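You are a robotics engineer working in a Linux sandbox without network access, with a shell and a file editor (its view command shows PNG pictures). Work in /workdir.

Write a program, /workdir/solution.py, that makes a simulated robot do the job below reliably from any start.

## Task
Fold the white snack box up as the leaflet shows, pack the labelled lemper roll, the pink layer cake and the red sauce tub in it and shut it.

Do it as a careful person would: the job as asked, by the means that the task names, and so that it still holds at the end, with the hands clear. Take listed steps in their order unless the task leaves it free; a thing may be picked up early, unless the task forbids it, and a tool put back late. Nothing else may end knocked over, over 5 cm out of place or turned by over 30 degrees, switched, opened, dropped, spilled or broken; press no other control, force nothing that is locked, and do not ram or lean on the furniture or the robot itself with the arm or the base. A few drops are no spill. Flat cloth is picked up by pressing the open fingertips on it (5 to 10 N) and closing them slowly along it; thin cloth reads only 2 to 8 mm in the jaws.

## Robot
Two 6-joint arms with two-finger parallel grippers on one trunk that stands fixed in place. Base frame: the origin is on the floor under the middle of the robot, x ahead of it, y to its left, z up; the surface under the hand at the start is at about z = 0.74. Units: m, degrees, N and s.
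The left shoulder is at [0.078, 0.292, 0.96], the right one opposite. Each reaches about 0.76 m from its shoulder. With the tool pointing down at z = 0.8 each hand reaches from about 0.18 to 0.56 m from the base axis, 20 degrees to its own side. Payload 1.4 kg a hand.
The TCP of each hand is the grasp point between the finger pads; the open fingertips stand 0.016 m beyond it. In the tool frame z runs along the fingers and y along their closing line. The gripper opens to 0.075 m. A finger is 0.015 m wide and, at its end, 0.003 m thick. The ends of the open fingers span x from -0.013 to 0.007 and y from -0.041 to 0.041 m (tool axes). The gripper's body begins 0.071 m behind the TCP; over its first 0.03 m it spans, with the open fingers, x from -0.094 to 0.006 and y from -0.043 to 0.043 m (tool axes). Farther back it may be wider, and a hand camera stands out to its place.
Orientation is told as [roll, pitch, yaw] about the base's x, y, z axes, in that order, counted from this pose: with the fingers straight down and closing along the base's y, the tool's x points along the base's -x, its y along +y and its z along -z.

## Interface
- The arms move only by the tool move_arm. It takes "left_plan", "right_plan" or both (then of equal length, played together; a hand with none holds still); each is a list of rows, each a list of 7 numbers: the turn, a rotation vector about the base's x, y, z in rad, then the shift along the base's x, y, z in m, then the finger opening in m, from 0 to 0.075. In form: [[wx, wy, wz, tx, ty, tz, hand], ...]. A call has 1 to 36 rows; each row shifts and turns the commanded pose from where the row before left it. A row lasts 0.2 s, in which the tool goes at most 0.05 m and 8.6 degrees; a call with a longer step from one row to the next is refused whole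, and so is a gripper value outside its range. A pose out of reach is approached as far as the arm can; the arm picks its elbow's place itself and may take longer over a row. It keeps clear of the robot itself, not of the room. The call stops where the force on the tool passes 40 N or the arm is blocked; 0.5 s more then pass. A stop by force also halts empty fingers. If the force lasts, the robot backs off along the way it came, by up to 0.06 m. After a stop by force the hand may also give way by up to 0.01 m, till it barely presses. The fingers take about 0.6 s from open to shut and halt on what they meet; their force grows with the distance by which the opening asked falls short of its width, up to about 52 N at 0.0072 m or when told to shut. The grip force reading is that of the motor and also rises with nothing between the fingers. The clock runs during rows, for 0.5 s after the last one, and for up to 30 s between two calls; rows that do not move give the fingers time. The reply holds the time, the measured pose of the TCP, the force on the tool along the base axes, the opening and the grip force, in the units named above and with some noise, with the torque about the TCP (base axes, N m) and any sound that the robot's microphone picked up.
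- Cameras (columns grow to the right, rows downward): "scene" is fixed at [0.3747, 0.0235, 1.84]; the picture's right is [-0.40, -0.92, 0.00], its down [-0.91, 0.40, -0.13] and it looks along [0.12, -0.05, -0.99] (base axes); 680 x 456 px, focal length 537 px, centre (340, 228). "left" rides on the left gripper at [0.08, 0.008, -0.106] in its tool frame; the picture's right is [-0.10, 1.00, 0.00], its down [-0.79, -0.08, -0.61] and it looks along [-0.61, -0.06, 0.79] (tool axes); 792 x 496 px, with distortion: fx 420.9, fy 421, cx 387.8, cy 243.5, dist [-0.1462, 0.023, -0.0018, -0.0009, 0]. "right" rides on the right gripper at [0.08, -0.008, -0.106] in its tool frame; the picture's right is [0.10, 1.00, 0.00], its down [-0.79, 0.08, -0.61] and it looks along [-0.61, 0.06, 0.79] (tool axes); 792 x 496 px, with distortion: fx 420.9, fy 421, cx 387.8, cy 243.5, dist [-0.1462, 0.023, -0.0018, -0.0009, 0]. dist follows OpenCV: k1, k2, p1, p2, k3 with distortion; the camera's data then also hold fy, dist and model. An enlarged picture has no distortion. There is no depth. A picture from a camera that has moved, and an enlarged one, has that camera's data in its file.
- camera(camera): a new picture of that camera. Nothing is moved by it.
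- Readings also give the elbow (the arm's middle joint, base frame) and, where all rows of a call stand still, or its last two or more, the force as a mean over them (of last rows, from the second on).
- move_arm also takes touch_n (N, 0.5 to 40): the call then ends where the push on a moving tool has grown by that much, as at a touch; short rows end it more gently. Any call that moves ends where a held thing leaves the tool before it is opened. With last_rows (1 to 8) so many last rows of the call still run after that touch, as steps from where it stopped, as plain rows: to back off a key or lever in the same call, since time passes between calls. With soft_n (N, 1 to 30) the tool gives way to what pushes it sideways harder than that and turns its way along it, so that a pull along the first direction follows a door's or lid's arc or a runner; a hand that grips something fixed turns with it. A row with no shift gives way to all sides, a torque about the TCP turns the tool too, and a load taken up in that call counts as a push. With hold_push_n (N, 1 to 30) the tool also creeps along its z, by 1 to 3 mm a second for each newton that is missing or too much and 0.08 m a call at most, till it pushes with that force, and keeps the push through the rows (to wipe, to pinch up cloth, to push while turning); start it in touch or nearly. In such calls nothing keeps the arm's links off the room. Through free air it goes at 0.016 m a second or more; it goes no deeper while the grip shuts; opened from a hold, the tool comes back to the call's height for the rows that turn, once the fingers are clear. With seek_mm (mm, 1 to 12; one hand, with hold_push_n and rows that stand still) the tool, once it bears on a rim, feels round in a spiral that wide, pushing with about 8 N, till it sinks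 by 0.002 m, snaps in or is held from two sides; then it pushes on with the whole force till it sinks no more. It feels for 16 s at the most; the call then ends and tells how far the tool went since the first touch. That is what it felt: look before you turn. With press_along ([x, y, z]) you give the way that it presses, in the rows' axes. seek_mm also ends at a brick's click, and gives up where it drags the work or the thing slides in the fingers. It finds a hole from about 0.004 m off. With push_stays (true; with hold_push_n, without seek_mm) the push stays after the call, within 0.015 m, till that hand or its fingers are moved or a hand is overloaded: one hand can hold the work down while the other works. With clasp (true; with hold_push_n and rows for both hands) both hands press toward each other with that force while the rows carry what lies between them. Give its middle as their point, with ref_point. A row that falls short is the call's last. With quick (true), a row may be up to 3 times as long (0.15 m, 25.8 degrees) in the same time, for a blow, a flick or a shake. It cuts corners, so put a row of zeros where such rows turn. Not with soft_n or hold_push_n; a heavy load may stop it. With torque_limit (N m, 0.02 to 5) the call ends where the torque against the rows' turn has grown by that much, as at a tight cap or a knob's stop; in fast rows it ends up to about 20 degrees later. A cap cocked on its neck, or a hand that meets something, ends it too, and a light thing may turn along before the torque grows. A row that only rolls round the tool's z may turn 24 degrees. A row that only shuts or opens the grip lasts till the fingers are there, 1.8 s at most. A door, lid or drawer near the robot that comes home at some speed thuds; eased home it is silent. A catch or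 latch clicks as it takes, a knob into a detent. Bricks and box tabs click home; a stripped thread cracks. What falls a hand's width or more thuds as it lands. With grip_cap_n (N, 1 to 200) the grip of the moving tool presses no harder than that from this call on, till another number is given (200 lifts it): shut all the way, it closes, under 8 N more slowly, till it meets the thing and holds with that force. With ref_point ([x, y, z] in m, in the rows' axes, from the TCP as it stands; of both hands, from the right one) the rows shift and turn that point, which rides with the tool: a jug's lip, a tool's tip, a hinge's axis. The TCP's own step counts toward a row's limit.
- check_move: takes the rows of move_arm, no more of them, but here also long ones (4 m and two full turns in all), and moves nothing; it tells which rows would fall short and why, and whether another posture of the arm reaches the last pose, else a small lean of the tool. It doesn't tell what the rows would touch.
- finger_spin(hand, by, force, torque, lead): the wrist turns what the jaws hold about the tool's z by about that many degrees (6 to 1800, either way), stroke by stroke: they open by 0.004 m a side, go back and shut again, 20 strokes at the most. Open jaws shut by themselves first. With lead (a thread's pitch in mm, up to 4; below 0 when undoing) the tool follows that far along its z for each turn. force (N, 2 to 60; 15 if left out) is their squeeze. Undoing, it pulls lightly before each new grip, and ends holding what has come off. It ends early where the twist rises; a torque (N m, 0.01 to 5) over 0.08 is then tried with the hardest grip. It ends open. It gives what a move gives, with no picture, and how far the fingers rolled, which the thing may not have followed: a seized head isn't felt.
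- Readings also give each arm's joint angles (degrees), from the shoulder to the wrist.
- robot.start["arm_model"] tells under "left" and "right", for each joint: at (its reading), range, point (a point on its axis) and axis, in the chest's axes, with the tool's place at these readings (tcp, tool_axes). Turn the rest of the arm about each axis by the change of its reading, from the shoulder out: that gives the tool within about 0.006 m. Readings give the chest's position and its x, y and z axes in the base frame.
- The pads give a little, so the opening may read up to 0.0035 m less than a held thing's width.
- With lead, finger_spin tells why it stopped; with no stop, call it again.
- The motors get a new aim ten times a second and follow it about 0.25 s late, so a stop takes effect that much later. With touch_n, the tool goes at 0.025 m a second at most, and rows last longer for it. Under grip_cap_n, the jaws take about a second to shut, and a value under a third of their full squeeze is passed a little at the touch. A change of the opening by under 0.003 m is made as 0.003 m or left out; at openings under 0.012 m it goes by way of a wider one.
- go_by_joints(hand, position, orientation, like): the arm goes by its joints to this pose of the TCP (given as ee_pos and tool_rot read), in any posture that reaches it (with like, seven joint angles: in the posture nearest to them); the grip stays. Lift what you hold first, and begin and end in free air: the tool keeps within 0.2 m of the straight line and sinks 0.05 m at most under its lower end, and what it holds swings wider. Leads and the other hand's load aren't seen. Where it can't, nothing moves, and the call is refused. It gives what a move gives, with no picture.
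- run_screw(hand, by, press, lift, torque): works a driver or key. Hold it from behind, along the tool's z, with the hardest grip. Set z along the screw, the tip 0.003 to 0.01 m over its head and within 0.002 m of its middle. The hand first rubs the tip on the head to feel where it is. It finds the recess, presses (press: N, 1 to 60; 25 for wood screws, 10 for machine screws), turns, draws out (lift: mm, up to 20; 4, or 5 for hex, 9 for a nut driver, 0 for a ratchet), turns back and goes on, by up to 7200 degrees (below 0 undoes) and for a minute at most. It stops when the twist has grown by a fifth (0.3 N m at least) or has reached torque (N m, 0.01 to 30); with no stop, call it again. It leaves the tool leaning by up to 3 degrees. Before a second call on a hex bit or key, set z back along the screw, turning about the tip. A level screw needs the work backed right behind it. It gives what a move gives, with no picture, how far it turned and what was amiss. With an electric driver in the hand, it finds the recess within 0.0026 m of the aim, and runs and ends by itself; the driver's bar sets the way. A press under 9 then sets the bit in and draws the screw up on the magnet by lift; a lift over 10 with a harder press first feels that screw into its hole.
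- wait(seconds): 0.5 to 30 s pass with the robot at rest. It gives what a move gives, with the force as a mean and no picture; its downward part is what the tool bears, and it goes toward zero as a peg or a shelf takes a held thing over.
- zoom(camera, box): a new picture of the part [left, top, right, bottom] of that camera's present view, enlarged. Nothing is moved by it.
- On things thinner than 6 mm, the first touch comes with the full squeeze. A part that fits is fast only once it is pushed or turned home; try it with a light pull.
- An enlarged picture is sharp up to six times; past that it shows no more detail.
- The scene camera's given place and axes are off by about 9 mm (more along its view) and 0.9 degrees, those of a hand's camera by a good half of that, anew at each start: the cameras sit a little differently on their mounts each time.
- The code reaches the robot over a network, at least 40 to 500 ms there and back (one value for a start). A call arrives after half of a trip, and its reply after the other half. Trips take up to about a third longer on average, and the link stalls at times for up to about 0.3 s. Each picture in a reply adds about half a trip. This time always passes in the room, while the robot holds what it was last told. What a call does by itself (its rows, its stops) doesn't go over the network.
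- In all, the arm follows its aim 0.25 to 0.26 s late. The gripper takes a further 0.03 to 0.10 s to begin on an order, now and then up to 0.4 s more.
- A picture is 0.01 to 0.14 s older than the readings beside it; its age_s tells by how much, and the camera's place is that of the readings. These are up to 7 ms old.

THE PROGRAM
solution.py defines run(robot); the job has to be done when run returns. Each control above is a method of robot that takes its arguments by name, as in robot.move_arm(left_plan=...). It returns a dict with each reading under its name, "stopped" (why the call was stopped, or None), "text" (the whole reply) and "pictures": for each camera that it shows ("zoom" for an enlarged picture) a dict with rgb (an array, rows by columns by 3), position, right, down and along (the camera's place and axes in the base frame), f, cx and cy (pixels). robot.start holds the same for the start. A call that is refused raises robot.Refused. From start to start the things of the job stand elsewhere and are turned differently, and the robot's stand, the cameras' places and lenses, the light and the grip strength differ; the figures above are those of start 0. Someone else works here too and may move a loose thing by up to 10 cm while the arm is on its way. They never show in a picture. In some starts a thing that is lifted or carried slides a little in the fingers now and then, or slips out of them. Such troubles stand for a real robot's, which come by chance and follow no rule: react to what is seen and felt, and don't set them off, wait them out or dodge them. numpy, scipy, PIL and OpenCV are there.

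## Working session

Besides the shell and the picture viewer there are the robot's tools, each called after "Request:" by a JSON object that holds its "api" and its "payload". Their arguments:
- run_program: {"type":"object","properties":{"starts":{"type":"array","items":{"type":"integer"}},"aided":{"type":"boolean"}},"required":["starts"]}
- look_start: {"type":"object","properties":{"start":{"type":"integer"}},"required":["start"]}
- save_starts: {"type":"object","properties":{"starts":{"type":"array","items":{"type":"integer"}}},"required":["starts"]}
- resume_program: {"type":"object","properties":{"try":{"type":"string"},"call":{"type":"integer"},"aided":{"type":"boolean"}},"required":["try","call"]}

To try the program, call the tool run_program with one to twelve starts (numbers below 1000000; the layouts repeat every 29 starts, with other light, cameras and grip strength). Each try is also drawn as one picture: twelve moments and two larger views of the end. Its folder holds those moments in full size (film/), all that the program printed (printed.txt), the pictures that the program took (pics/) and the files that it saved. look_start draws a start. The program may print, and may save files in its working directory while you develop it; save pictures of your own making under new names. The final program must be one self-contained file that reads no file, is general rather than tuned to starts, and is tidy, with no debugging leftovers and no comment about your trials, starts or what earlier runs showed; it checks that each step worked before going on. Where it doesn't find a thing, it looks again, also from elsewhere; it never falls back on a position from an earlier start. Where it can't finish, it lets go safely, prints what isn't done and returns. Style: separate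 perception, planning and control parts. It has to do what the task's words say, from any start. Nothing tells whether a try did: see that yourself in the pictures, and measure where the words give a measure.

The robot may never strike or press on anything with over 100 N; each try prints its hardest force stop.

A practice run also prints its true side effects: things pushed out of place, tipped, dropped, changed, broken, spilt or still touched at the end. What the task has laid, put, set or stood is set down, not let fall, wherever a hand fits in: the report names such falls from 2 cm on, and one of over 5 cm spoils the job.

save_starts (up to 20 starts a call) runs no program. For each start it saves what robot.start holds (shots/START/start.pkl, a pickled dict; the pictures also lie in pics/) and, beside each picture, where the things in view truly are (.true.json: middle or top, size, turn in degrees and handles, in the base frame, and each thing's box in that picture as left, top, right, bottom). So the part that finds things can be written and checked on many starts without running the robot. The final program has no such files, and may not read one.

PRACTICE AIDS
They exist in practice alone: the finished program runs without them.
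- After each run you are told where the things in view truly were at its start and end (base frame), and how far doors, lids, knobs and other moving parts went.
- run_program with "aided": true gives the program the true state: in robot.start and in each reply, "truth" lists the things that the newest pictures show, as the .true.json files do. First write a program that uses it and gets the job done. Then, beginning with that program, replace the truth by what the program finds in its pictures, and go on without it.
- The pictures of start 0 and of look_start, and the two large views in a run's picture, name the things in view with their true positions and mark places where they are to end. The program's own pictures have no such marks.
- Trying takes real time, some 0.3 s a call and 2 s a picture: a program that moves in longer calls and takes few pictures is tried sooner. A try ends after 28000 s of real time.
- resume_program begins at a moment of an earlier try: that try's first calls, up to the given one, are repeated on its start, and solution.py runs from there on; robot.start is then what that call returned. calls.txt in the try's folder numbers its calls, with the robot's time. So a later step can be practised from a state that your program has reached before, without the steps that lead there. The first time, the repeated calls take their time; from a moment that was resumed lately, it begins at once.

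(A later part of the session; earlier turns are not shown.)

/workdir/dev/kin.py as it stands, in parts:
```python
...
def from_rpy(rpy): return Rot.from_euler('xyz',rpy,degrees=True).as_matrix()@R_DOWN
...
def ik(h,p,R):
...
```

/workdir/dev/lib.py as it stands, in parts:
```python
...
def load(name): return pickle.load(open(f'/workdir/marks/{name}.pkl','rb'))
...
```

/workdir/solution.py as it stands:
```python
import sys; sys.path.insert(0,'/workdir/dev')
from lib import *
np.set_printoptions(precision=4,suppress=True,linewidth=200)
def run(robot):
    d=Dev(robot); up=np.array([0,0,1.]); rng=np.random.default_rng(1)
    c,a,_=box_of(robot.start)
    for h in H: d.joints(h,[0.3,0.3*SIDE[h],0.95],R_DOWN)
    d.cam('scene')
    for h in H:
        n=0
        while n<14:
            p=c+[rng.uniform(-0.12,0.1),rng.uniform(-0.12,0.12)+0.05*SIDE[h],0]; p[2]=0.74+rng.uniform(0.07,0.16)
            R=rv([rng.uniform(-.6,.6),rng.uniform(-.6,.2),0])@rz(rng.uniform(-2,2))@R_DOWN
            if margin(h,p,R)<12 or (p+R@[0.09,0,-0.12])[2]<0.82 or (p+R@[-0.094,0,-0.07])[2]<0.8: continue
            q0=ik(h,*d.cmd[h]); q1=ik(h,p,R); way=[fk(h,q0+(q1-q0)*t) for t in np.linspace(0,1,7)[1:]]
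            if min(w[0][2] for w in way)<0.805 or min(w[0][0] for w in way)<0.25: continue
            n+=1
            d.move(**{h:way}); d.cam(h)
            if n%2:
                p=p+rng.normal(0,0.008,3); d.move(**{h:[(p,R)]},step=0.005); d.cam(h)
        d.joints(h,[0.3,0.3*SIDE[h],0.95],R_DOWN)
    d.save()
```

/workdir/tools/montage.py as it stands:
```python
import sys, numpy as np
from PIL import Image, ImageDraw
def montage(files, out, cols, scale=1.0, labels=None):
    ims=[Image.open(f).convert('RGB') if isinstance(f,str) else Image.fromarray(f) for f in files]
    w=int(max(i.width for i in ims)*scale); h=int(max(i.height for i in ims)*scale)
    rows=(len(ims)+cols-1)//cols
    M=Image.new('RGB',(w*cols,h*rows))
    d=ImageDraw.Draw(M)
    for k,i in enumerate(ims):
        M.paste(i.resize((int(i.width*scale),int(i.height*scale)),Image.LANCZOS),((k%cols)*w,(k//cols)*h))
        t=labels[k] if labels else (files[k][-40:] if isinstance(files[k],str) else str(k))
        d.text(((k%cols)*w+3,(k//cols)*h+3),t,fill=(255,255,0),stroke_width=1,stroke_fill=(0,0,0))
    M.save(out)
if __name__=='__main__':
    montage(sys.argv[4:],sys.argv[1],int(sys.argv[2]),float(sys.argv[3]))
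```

Request:
{"api": "run_program", "payload": {"starts": [28,23,20], "aided": true}}

```text
start 28: the program ran to its end; ended at 115 s after 89 calls; force stops 0; side effects: none; picture: runs/024_start28/film.png
truly, at the start (base frame, m): white snack box middle [0.458, -0.008, 0.741], turned 179.0 degrees; labelled lemper roll middle [0.538, 0.311, 0.757], turned -80.0 degrees; white snack box inside top [0.458, -0.012, 0.743], turned 179.0 degrees; pink layer cake middle [0.326, 0.187, 0.751], turned 53.0 degrees; red sauce tub middle [0.518, -0.384, 0.753], turned -85.0 degrees; white snack box right lid wing middle [0.343, -0.192, 0.741], turned to 0.0 degrees (shut 90.0, open 0.0); white snack box right back ear middle [0.334, -0.097, 0.741], turned to 0.0 degrees (shut 90.0, open 0.0); white snack box lid middle [0.454, -0.194, 0.741], turned to -0.0 degrees (shut 90.0, open 0.0); white snack box back wall middle [0.456, -0.102, 0.741], turned to -0.0 degrees (shut 90.0, open 0.0); white snack box tuck flap middle [0.452, -0.283, 0.741], turned to -0.0 degrees (shut 90.0, open 0.0); white snack box right front ear middle [0.338, 0.088, 0.741], turned to -0.0 degrees (shut 90.0, open 0.0); white snack box right outer wall middle [0.327, -0.005, 0.741], turned to 0.0 degrees (shut 90.0, open 0.0); white snack box right wall top middle [0.292, -0.004, 0.741], turned to 0.0 degrees (shut 90.0, open 0.0); white snack box right inner wall middle [0.256, -0.003, 0.741], turned to 0.0 degrees (shut 90.0, open 0.0); white snack box left lid wing middle [0.565, -0.197, 0.741], turned to 0.0 degrees (shut 90.0, open 0.0); white snack box front wall middle [0.461, 0.086, 0.741], turned to 0.0 degrees (shut 90.0, open 0.0)
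truly, at the end (base frame, m): white snack box middle [0.458, -0.008, 0.741], turned 179.0 degrees; labelled lemper roll middle [0.538, 0.311, 0.757], turned -80.0 degrees; white snack box inside top [0.458, -0.012, 0.743], turned 179.0 degrees; pink layer cake middle [0.326, 0.187, 0.751], turned 53.0 degrees; red sauce tub middle [0.518, -0.384, 0.753], turned -85.0 degrees; white snack box right lid wing middle [0.343, -0.192, 0.741], turned to 0.0 degrees (shut 90.0, open 0.0); white snack box tuck flap middle [0.452, -0.283, 0.741], turned to -0.0 degrees (shut 90.0, open 0.0); white snack box lid middle [0.454, -0.194, 0.741], turned to -0.0 degrees (shut 90.0, open 0.0); white snack box right back ear middle [0.334, -0.097, 0.741], turned to 0.0 degrees (shut 90.0, open 0.0); white snack box right front ear middle [0.338, 0.088, 0.741], turned to -0.0 degrees (shut 90.0, open 0.0); white snack box back wall middle [0.456, -0.102, 0.741], turned to -0.0 degrees (shut 90.0, open 0.0); white snack box front wall middle [0.461, 0.086, 0.741], turned to 0.0 degrees (shut 90.0, open 0.0); white snack box left lid wing middle [0.565, -0.197, 0.741], turned to 0.0 degrees (shut 90.0, open 0.0); white snack box right wall top middle [0.292, -0.004, 0.741], turned to 0.0 degrees (shut 90.0, open 0.0); white snack box right outer wall middle [0.327, -0.005, 0.741], turned to 0.0 degrees (shut 90.0, open 0.0); white snack box right inner wall middle [0.256, -0.003, 0.741], turned to 0.0 degrees (shut 90.0, open 0.0)
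truly, parts that move: white snack box right lid wing turns from 90 (shut) to 0 (open) degrees: 0 at the start, 0 to 0 on the way, 0 at the end; white snack box right back ear turns from 90 (shut) to 0 (open) degrees: 0 at the start, 0 to 0 on the way, 0 at the end; white snack box lid turns from 90 (shut) to 0 (open) degrees: -0 at the start, -0 to -0 on the way, -0 at the end; white snack box back wall turns from 90 (shut) to 0 (open) degrees: -0 at the start, -0 to -0 on the way, -0 at the end; white snack box tuck flap turns from 90 (shut) to 0 (open) degrees: -0 at the start, -0 to -0 on the way, -0 at the end; white snack box right front ear turns from 90 (shut) to 0 (open) degrees: -0 at the start, -0 to -0 on the way, -0 at the end; white snack box right outer wall turns from 90 (shut) to 0 (open) degrees: 0 at the start, 0 to 0 on the way, 0 at the end; white snack box right wall top turns from 90 (shut) to 0 (open) degrees: 0 at the start, 0 to 0 on the way, 0 at the end

start 23: the program ran to its end; ended at 107 s after 89 calls; force stops 0; side effects: none; picture: runs/024_start23/film.png
truly, at the start (base frame, m): white snack box middle [0.436, -0.026, 0.741], turned -89.0 degrees; labelled lemper roll middle [0.455, 0.276, 0.757], turned 97.0 degrees; white snack box inside top [0.44, -0.026, 0.743], turned -89.0 degrees; pink layer cake middle [0.618, 0.223, 0.751], turned -148.0 degrees; red sauce tub middle [0.487, -0.347, 0.753], turned -147.0 degrees; white snack box left front ear middle [0.341, 0.095, 0.741], turned to -0.0 degrees (shut 90.0, open 0.0); white snack box right front ear middle [0.346, -0.15, 0.741], turned to -0.0 degrees (shut 90.0, open 0.0); white snack box front wall middle [0.342, -0.027, 0.741], turned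 to 0.0 degrees (shut 90.0, open 0.0); white snack box left outer wall middle [0.434, 0.105, 0.741], turned to 0.0 degrees (shut 90.0, open 0.0); white snack box left wall top middle [0.433, 0.141, 0.741], turned to 0.0 degrees (shut 90.0, open 0.0); white snack box left inner wall middle [0.432, 0.177, 0.741], turned to 0.0 degrees (shut 90.0, open 0.0); white snack box right outer wall middle [0.439, -0.157, 0.741], turned to 0.0 degrees (shut 90.0, open 0.0); white snack box right wall top middle [0.439, -0.192, 0.741], turned to 0.0 degrees (shut 90.0, open 0.0); white snack box right inner wall middle [0.44, -0.228, 0.741], turned to 0.0 degrees (shut 90.0, open 0.0); white snack box left back ear middle [0.526, 0.099, 0.741], turned to 0.0 degrees (shut 90.0, open 0.0); white snack box right back ear middle [0.531, -0.146, 0.741], turned to 0.0 degrees (shut 90.0, open 0.0)
truly, at the end (base frame, m): white snack box middle [0.436, -0.026, 0.741], turned -89.0 degrees; labelled lemper roll middle [0.455, 0.276, 0.757], turned 97.0 degrees; white snack box inside top [0.44, -0.026, 0.743], turned -89.0 degrees; pink layer cake middle [0.618, 0.223, 0.751], turned -148.0 degrees; red sauce tub middle [0.487, -0.347, 0.753], turned -147.0 degrees; white snack box right front ear middle [0.346, -0.15, 0.741], turned to -0.0 degrees (shut 90.0, open 0.0); white snack box right inner wall middle [0.44, -0.228, 0.741], turned to 0.0 degrees (shut 90.0, open 0.0); white snack box right wall top middle [0.439, -0.192, 0.741], turned to 0.0 degrees (shut 90.0, open 0.0); white snack box left inner wall middle [0.432, 0.177, 0.741], turned to 0.0 degrees (shut 90.0, open 0.0); white snack box right outer wall middle [0.439, -0.157, 0.741], turned to 0.0 degrees (shut 90.0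, open 0.0); white snack box left wall top middle [0.433, 0.141, 0.741], turned to 0.0 degrees (shut 90.0, open 0.0); white snack box left front ear middle [0.341, 0.095, 0.741], turned to -0.0 degrees (shut 90.0, open 0.0); white snack box left outer wall middle [0.434, 0.105, 0.741], turned to 0.0 degrees (shut 90.0, open 0.0); white snack box front wall middle [0.342, -0.027, 0.741], turned to 0.0 degrees (shut 90.0, open 0.0); white snack box right back ear middle [0.531, -0.146, 0.741], turned to 0.0 degrees (shut 90.0, open 0.0); white snack box left back ear middle [0.526, 0.099, 0.741], turned to 0.0 degrees (shut 90.0, open 0.0)
truly, parts that move: white snack box left front ear turns from 90 (shut) to 0 (open) degrees: -0 at the start, -0 to -0 on the way, -0 at the end; white snack box right front ear turns from 90 (shut) to 0 (open) degrees: -0 at the start, -0 to -0 on the way, -0 at the end; white snack box front wall turns from 90 (shut) to 0 (open) degrees: 0 at the start, 0 to 0 on the way, 0 at the end; white snack box left outer wall turns from 90 (shut) to 0 (open) degrees: 0 at the start, 0 to 0 on the way, 0 at the end; white snack box left wall top turns from 90 (shut) to 0 (open) degrees: 0 at the start, 0 to 0 on the way, 0 at the end; white snack box left inner wall turns from 90 (shut) to 0 (open) degrees: 0 at the start, 0 to 0 on the way, 0 at the end; white snack box right outer wall turns from 90 (shut) to 0 (open) degrees: 0 at the start, 0 to 0 on the way, 0 at the end; white snack box right wall top turns from 90 (shut) to 0 (open) degrees: 0 at the start, 0 to 0 on the way, 0 at the end

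start 20: the program ran to its end; ended at 111 s after 89 calls; force stops 0; side effects: none; picture: runs/024_start20/film.png
truly, at the start (base frame, m): white snack box middle [0.429, -0.056, 0.741], turned -113.0 degrees; labelled lemper roll middle [0.552, 0.339, 0.757], turned 153.0 degrees; white snack box inside top [0.433, -0.057, 0.743], turned -113.0 degrees; pink layer cake middle [0.463, 0.274, 0.751], turned 41.0 degrees; red sauce tub middle [0.489, -0.52, 0.753], turned -9.0 degrees; white snack box left front ear middle [0.392, 0.093, 0.741], turned to -0.0 degrees (shut 90.0, open 0.0); white snack box right front ear middle [0.296, -0.132, 0.741], turned to -0.0 degrees (shut 90.0, open 0.0); white snack box left wall top middle [0.494, 0.098, 0.741], turned to 0.0 degrees (shut 90.0, open 0.0); white snack box left inner wall middle [0.508, 0.13, 0.741], turned to 0.0 degrees (shut 90.0, open 0.0); white snack box left outer wall middle [0.48, 0.065, 0.741], turned to 0.0 degrees (shut 90.0, open 0.0); white snack box right outer wall middle [0.378, -0.176, 0.741], turned to 0.0 degrees (shut 90.0, open 0.0); white snack box right wall top middle [0.363, -0.209, 0.741], turned to 0.0 degrees (shut 90.0, open 0.0); white snack box front wall middle [0.343, -0.019, 0.741], turned to 0.0 degrees (shut 90.0, open 0.0); white snack box right inner wall middle [0.35, -0.242, 0.741], turned to 0.0 degrees (shut 90.0, open 0.0); white snack box right back ear middle [0.466, -0.205, 0.741], turned to 0.0 degrees (shut 90.0, open 0.0); white snack box left back ear middle [0.562, 0.021, 0.741], turned to 0.0 degrees (shut 90.0, open 0.0)
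truly, at the end (base frame, m): white snack box middle [0.429, -0.056, 0.741], turned -113.0 degrees; labelled lemper roll middle [0.552, 0.339, 0.757], turned 153.0 degrees; white snack box inside top [0.433, -0.057, 0.743], turned -113.0 degrees; pink layer cake middle [0.463, 0.274, 0.751], turned 41.0 degrees; red sauce tub middle [0.489, -0.52, 0.753], turned -9.0 degrees; white snack box right inner wall middle [0.35, -0.242, 0.741], turned to 0.0 degrees (shut 90.0, open 0.0); white snack box right wall top middle [0.363, -0.209, 0.741], turned to 0.0 degrees (shut 90.0, open 0.0); white snack box right outer wall middle [0.378, -0.176, 0.741], turned to 0.0 degrees (shut 90.0, open 0.0); white snack box right front ear middle [0.296, -0.132, 0.741], turned to -0.0 degrees (shut 90.0, open 0.0); white snack box right back ear middle [0.466, -0.205, 0.741], turned to 0.0 degrees (shut 90.0, open 0.0); white snack box left front ear middle [0.392, 0.093, 0.741], turned to -0.0 degrees (shut 90.0, open 0.0); white snack box right lid wing middle [0.558, -0.231, 0.741], turned to 0.0 degrees (shut 90.0, open 0.0); white snack box left inner wall middle [0.508, 0.13, 0.741], turned to 0.0 degrees (shut 90.0, open 0.0); white snack box left wall top middle [0.494, 0.098, 0.741], turned to 0.0 degrees (shut 90.0, open 0.0); white snack box front wall middle [0.343, -0.019, 0.741], turned to 0.0 degrees (shut 90.0, open 0.0); white snack box left outer wall middle [0.48, 0.065, 0.741], turned to 0.0 degrees (shut 90.0, open 0.0)
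truly, parts that move: white snack box left front ear turns from 90 (shut) to 0 (open) degrees: -0 at the start, -0 to -0 on the way, -0 at the end; white snack box right front ear turns from 90 (shut) to 0 (open) degrees: -0 at the start, -0 to -0 on the way, -0 at the end; white snack box left wall top turns from 90 (shut) to 0 (open) degrees: 0 at the start, 0 to 0 on the way, 0 at the end; white snack box left inner wall turns from 90 (shut) to 0 (open) degrees: 0 at the start, 0 to 0 on the way, 0 at the end; white snack box left outer wall turns from 90 (shut) to 0 (open) degrees: 0 at the start, 0 to 0 on the way, 0 at the end; white snack box right outer wall turns from 90 (shut) to 0 (open) degrees: 0 at the start, 0 to 0 on the way, 0 at the end; white snack box right wall top turns from 90 (shut) to 0 (open) degrees: 0 at the start, 0 to 0 on the way, 0 at the end; white snack box front wall turns from 90 (shut) to 0 (open) degrees: 0 at the start, 0 to 0 on the way, 0 at the end
```

```bash
cd /workdir; ls -la --time-style=full-iso runs/024_start*/log.pkl runs/024_start*/solution.py | awk '{print $7,$9}'; cat > tools/lag.py <<'EOF'
import sys; sys.path.insert(0,'/workdir/dev')
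from lib import *
np.set_printoptions(precision=2,suppress=True,linewidth=200)
for s in (28,23,20):
    L=pickle.load(open(f'/workdir/runs/024_start{s}/log.pkl','rb'))
    for h in H:
        X=[];Y=[];E=[]; prev=None
        for n,k,r,p,c in L:
            if 'left_ee_pos' not in r: continue
            q=ik(h,np.array(r[h+'_ee_pos']),from_rpy(r[h+'_tool_rot'])); qc=ik(h,*c[h])
            if n=='move_arm' and h+'_plan' in k:
                X.append(np.degrees(qc-prev)); Y.append(np.degrees(q-qc)); E.append((np.array(r[h+'_ee_pos'])-c[h][0])*1e3)
            prev=qc
        X=np.array(X);Y=np.array(Y)
        out=[]
        for j in range(6):
            m=abs(X[:,j])>3; A=np.c_[np.ones(m.sum()),np.sign(X[m,j])]; w=np.linalg.lstsq(A,Y[m,j],rcond=None)[0]
            out.append('%5.2f %5.2f (%.2f)'%(w[0],w[1],(A@w-Y[m,j]).std()))
        print(s,h[0],' | '.join(out),'rms mm',np.sqrt((np.array(E)**2).mean(0)),'mean',np.mean(E,0))
    if s==28: print(np.c_[X,Y])
EOF
python tools/lag.py
```

```text
00:18:57.687701594 runs/024_start20/log.pkl
00:17:23.655603878 runs/024_start20/solution.py
00:18:59.230408641 runs/024_start23/log.pkl
00:17:23.313585278 runs/024_start23/solution.py
00:19:00.975701714 runs/024_start28/log.pkl
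00:17:23.508986527 runs/024_start28/solution.py
28 l -0.02 -0.14 (0.09) |  0.05 -0.44 (0.19) | -0.13 -0.19 (0.27) |  0.24 -0.06 (0.18) | -0.03 -0.32 (0.12) |  0.09 -0.27 (0.12) rms mm [0.98 1.11 2.3 ] mean [-0.55 -0.08  0.04]
28 r -0.07 -0.10 (0.09) | -0.04 -0.40 (0.17) | -0.04 -0.25 (0.30) |  0.13 -0.15 (0.28) | -0.06 -0.26 (0.12) | -0.03 -0.23 (0.13) rms mm [1.15 1.31 1.9 ] mean [ 0.02 -0.68 -0.04]
[[  36.21   38.86  -21.77  -38.59   -5.33  103.85   -0.14   -0.52    0.66    0.03    0.18   -0.23]
 [  -0.16    1.54   -0.87   -0.65   -0.06   -0.15    0.01   -0.38    0.33    0.3     0.22   -0.1 ]
 [   5.58    4.4   -11.23   17.57   19.55  -58.16   -0.13   -0.14   -0.15    0.06   -0.22    0.27]
 [ -10.14  -10.77    9.63   17.56   -8.59  -37.88    0.08    0.27   -0.34    0.02    0.12    0.11]
 [   0.81    5.34   -7.06    1.79   -0.08    0.81   -0.13   -0.59    0.73   -0.5     0.28   -0.09]
 [   0.1     1.51    6.54  -20.5    34.91   92.09   -0.03   -0.24   -0.23    0.01   -0.26   -0.31]
 [ -11.28    0.15  -18.19   14.53  -70.15 -116.06    0.09    0.07   -0.21    0.25    0.28    0.32]
 [   1.13   -3.91    6.23   -2.96    0.21    1.28   -0.29    0.67   -0.68    0.6     0.06   -0.14]
 [   7.7   -24.62   58.81  -46.29   34.68   97.13   -0.17    0.42   -0.54    0.59   -0.16   -0.35]
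 [ -26.87   45.5   -72.04   47.73  -36.94  -42.19   -0.08   -0.5     0.32    0.19    0.26    0.08]
 [  -0.05   -0.51   -0.7     1.24   -0.     -0.06    0.04   -0.07    0.02   -0.04    0.32    0.11]
 [   9.65   -9.28   21.42  -23.58    4.68   63.03   -0.19    0.41    0.11   -0.18   -0.24   -0.01]
 [   1.15  -28.01   20.02   27.6    15.27  -56.04   -0.48    0.07    0.03   -0.42   -0.27    0.13]
 [   0.93    0.42   -0.87    0.26   -0.1     0.94   -0.29   -0.3     0.49   -0.33   -0.25   -0.11]
 [  23.7    11.74  -13.59  -16.17   21.23  -28.47   -0.25   -0.27    0.03    0.51   -0.49    0.18]
 [ -24.6     7.77   -5.33   -3.63  -37.77  -22.47   -0.14   -0.36    0.14    0.3     0.24    0.13]
 [  -0.65   -1.11    2.63   -1.18   -0.14   -0.72    0.08    0.62   -0.4     0.35    0.27    0.14]
 [  44.88   10.44  -11.79    3.97   60.28   26.2    -0.15   -0.66    0.44   -0.26   -0.58   -0.2 ]
 [ -19.6   -21.14   37.29   -2.52  -14.41  -54.13    0.21    0.31   -0.32    0.16    0.29    0.43]
 [  -0.38   -1.63    0.61    0.9     0.02   -0.39   -0.13    0.25   -0.35   -0.07    0.07    0.08]
 [ -23.26   -2.32  -11.44  -21.66  -31.78   21.29   -0.02    0.48   -0.07    0.67   -0.01   -0.46]]
23 l -0.10 -0.17 (0.13) |  0.01 -0.27 (0.19) | -0.05 -0.23 (0.32) |  0.06 -0.24 (0.30) |  0.03 -0.29 (0.10) | -0.23 -0.18 (0.14) rms mm [1.23 1.39 2.07] mean [ 0.29  0.45 -0.33]
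23 r  0.04 -0.16 (0.18) |  0.10 -0.43 (0.26) |  0.00 -0.27 (0.43) | -0.18 -0.16 (0.35) | -0.01 -0.25 (0.17) | -0.00 -0.25 (0.14) rms mm [1.33 1.8  2.38] mean [ 0.19  0.2  -0.65]
20 l -0.06 -0.17 (0.09) |  0.01 -0.32 (0.08) | -0.01 -0.05 (0.18) |  0.06 -0.13 (0.18) | -0.07 -0.22 (0.16) | -0.04 -0.17 (0.11) rms mm [0.96 1.34 2.6 ] mean [-0.31  0.33 -0.44]
20 r -0.03 -0.10 (0.13) |  0.12 -0.41 (0.14) |  0.04 -0.30 (0.24) | -0.09 -0.20 (0.12) | -0.07 -0.22 (0.11) |  0.01 -0.28 (0.16) rms mm [1.34 1.01 1.77] mean [-0.4  -0.1  -1.01]
```

```bash
cd /workdir; P=runs/024_start28/pics; ls $P | grep -c png; python tools/montage.py view/a.png 4 0.5 $(ls $P/*_left.png | sed -n '2,22p' | awk 'NR%2==1' | head -8) $(ls $P/*_right.png | sed -n '2,22p' | awk 'NR%2==1' | head -8)
```

```text
46
```

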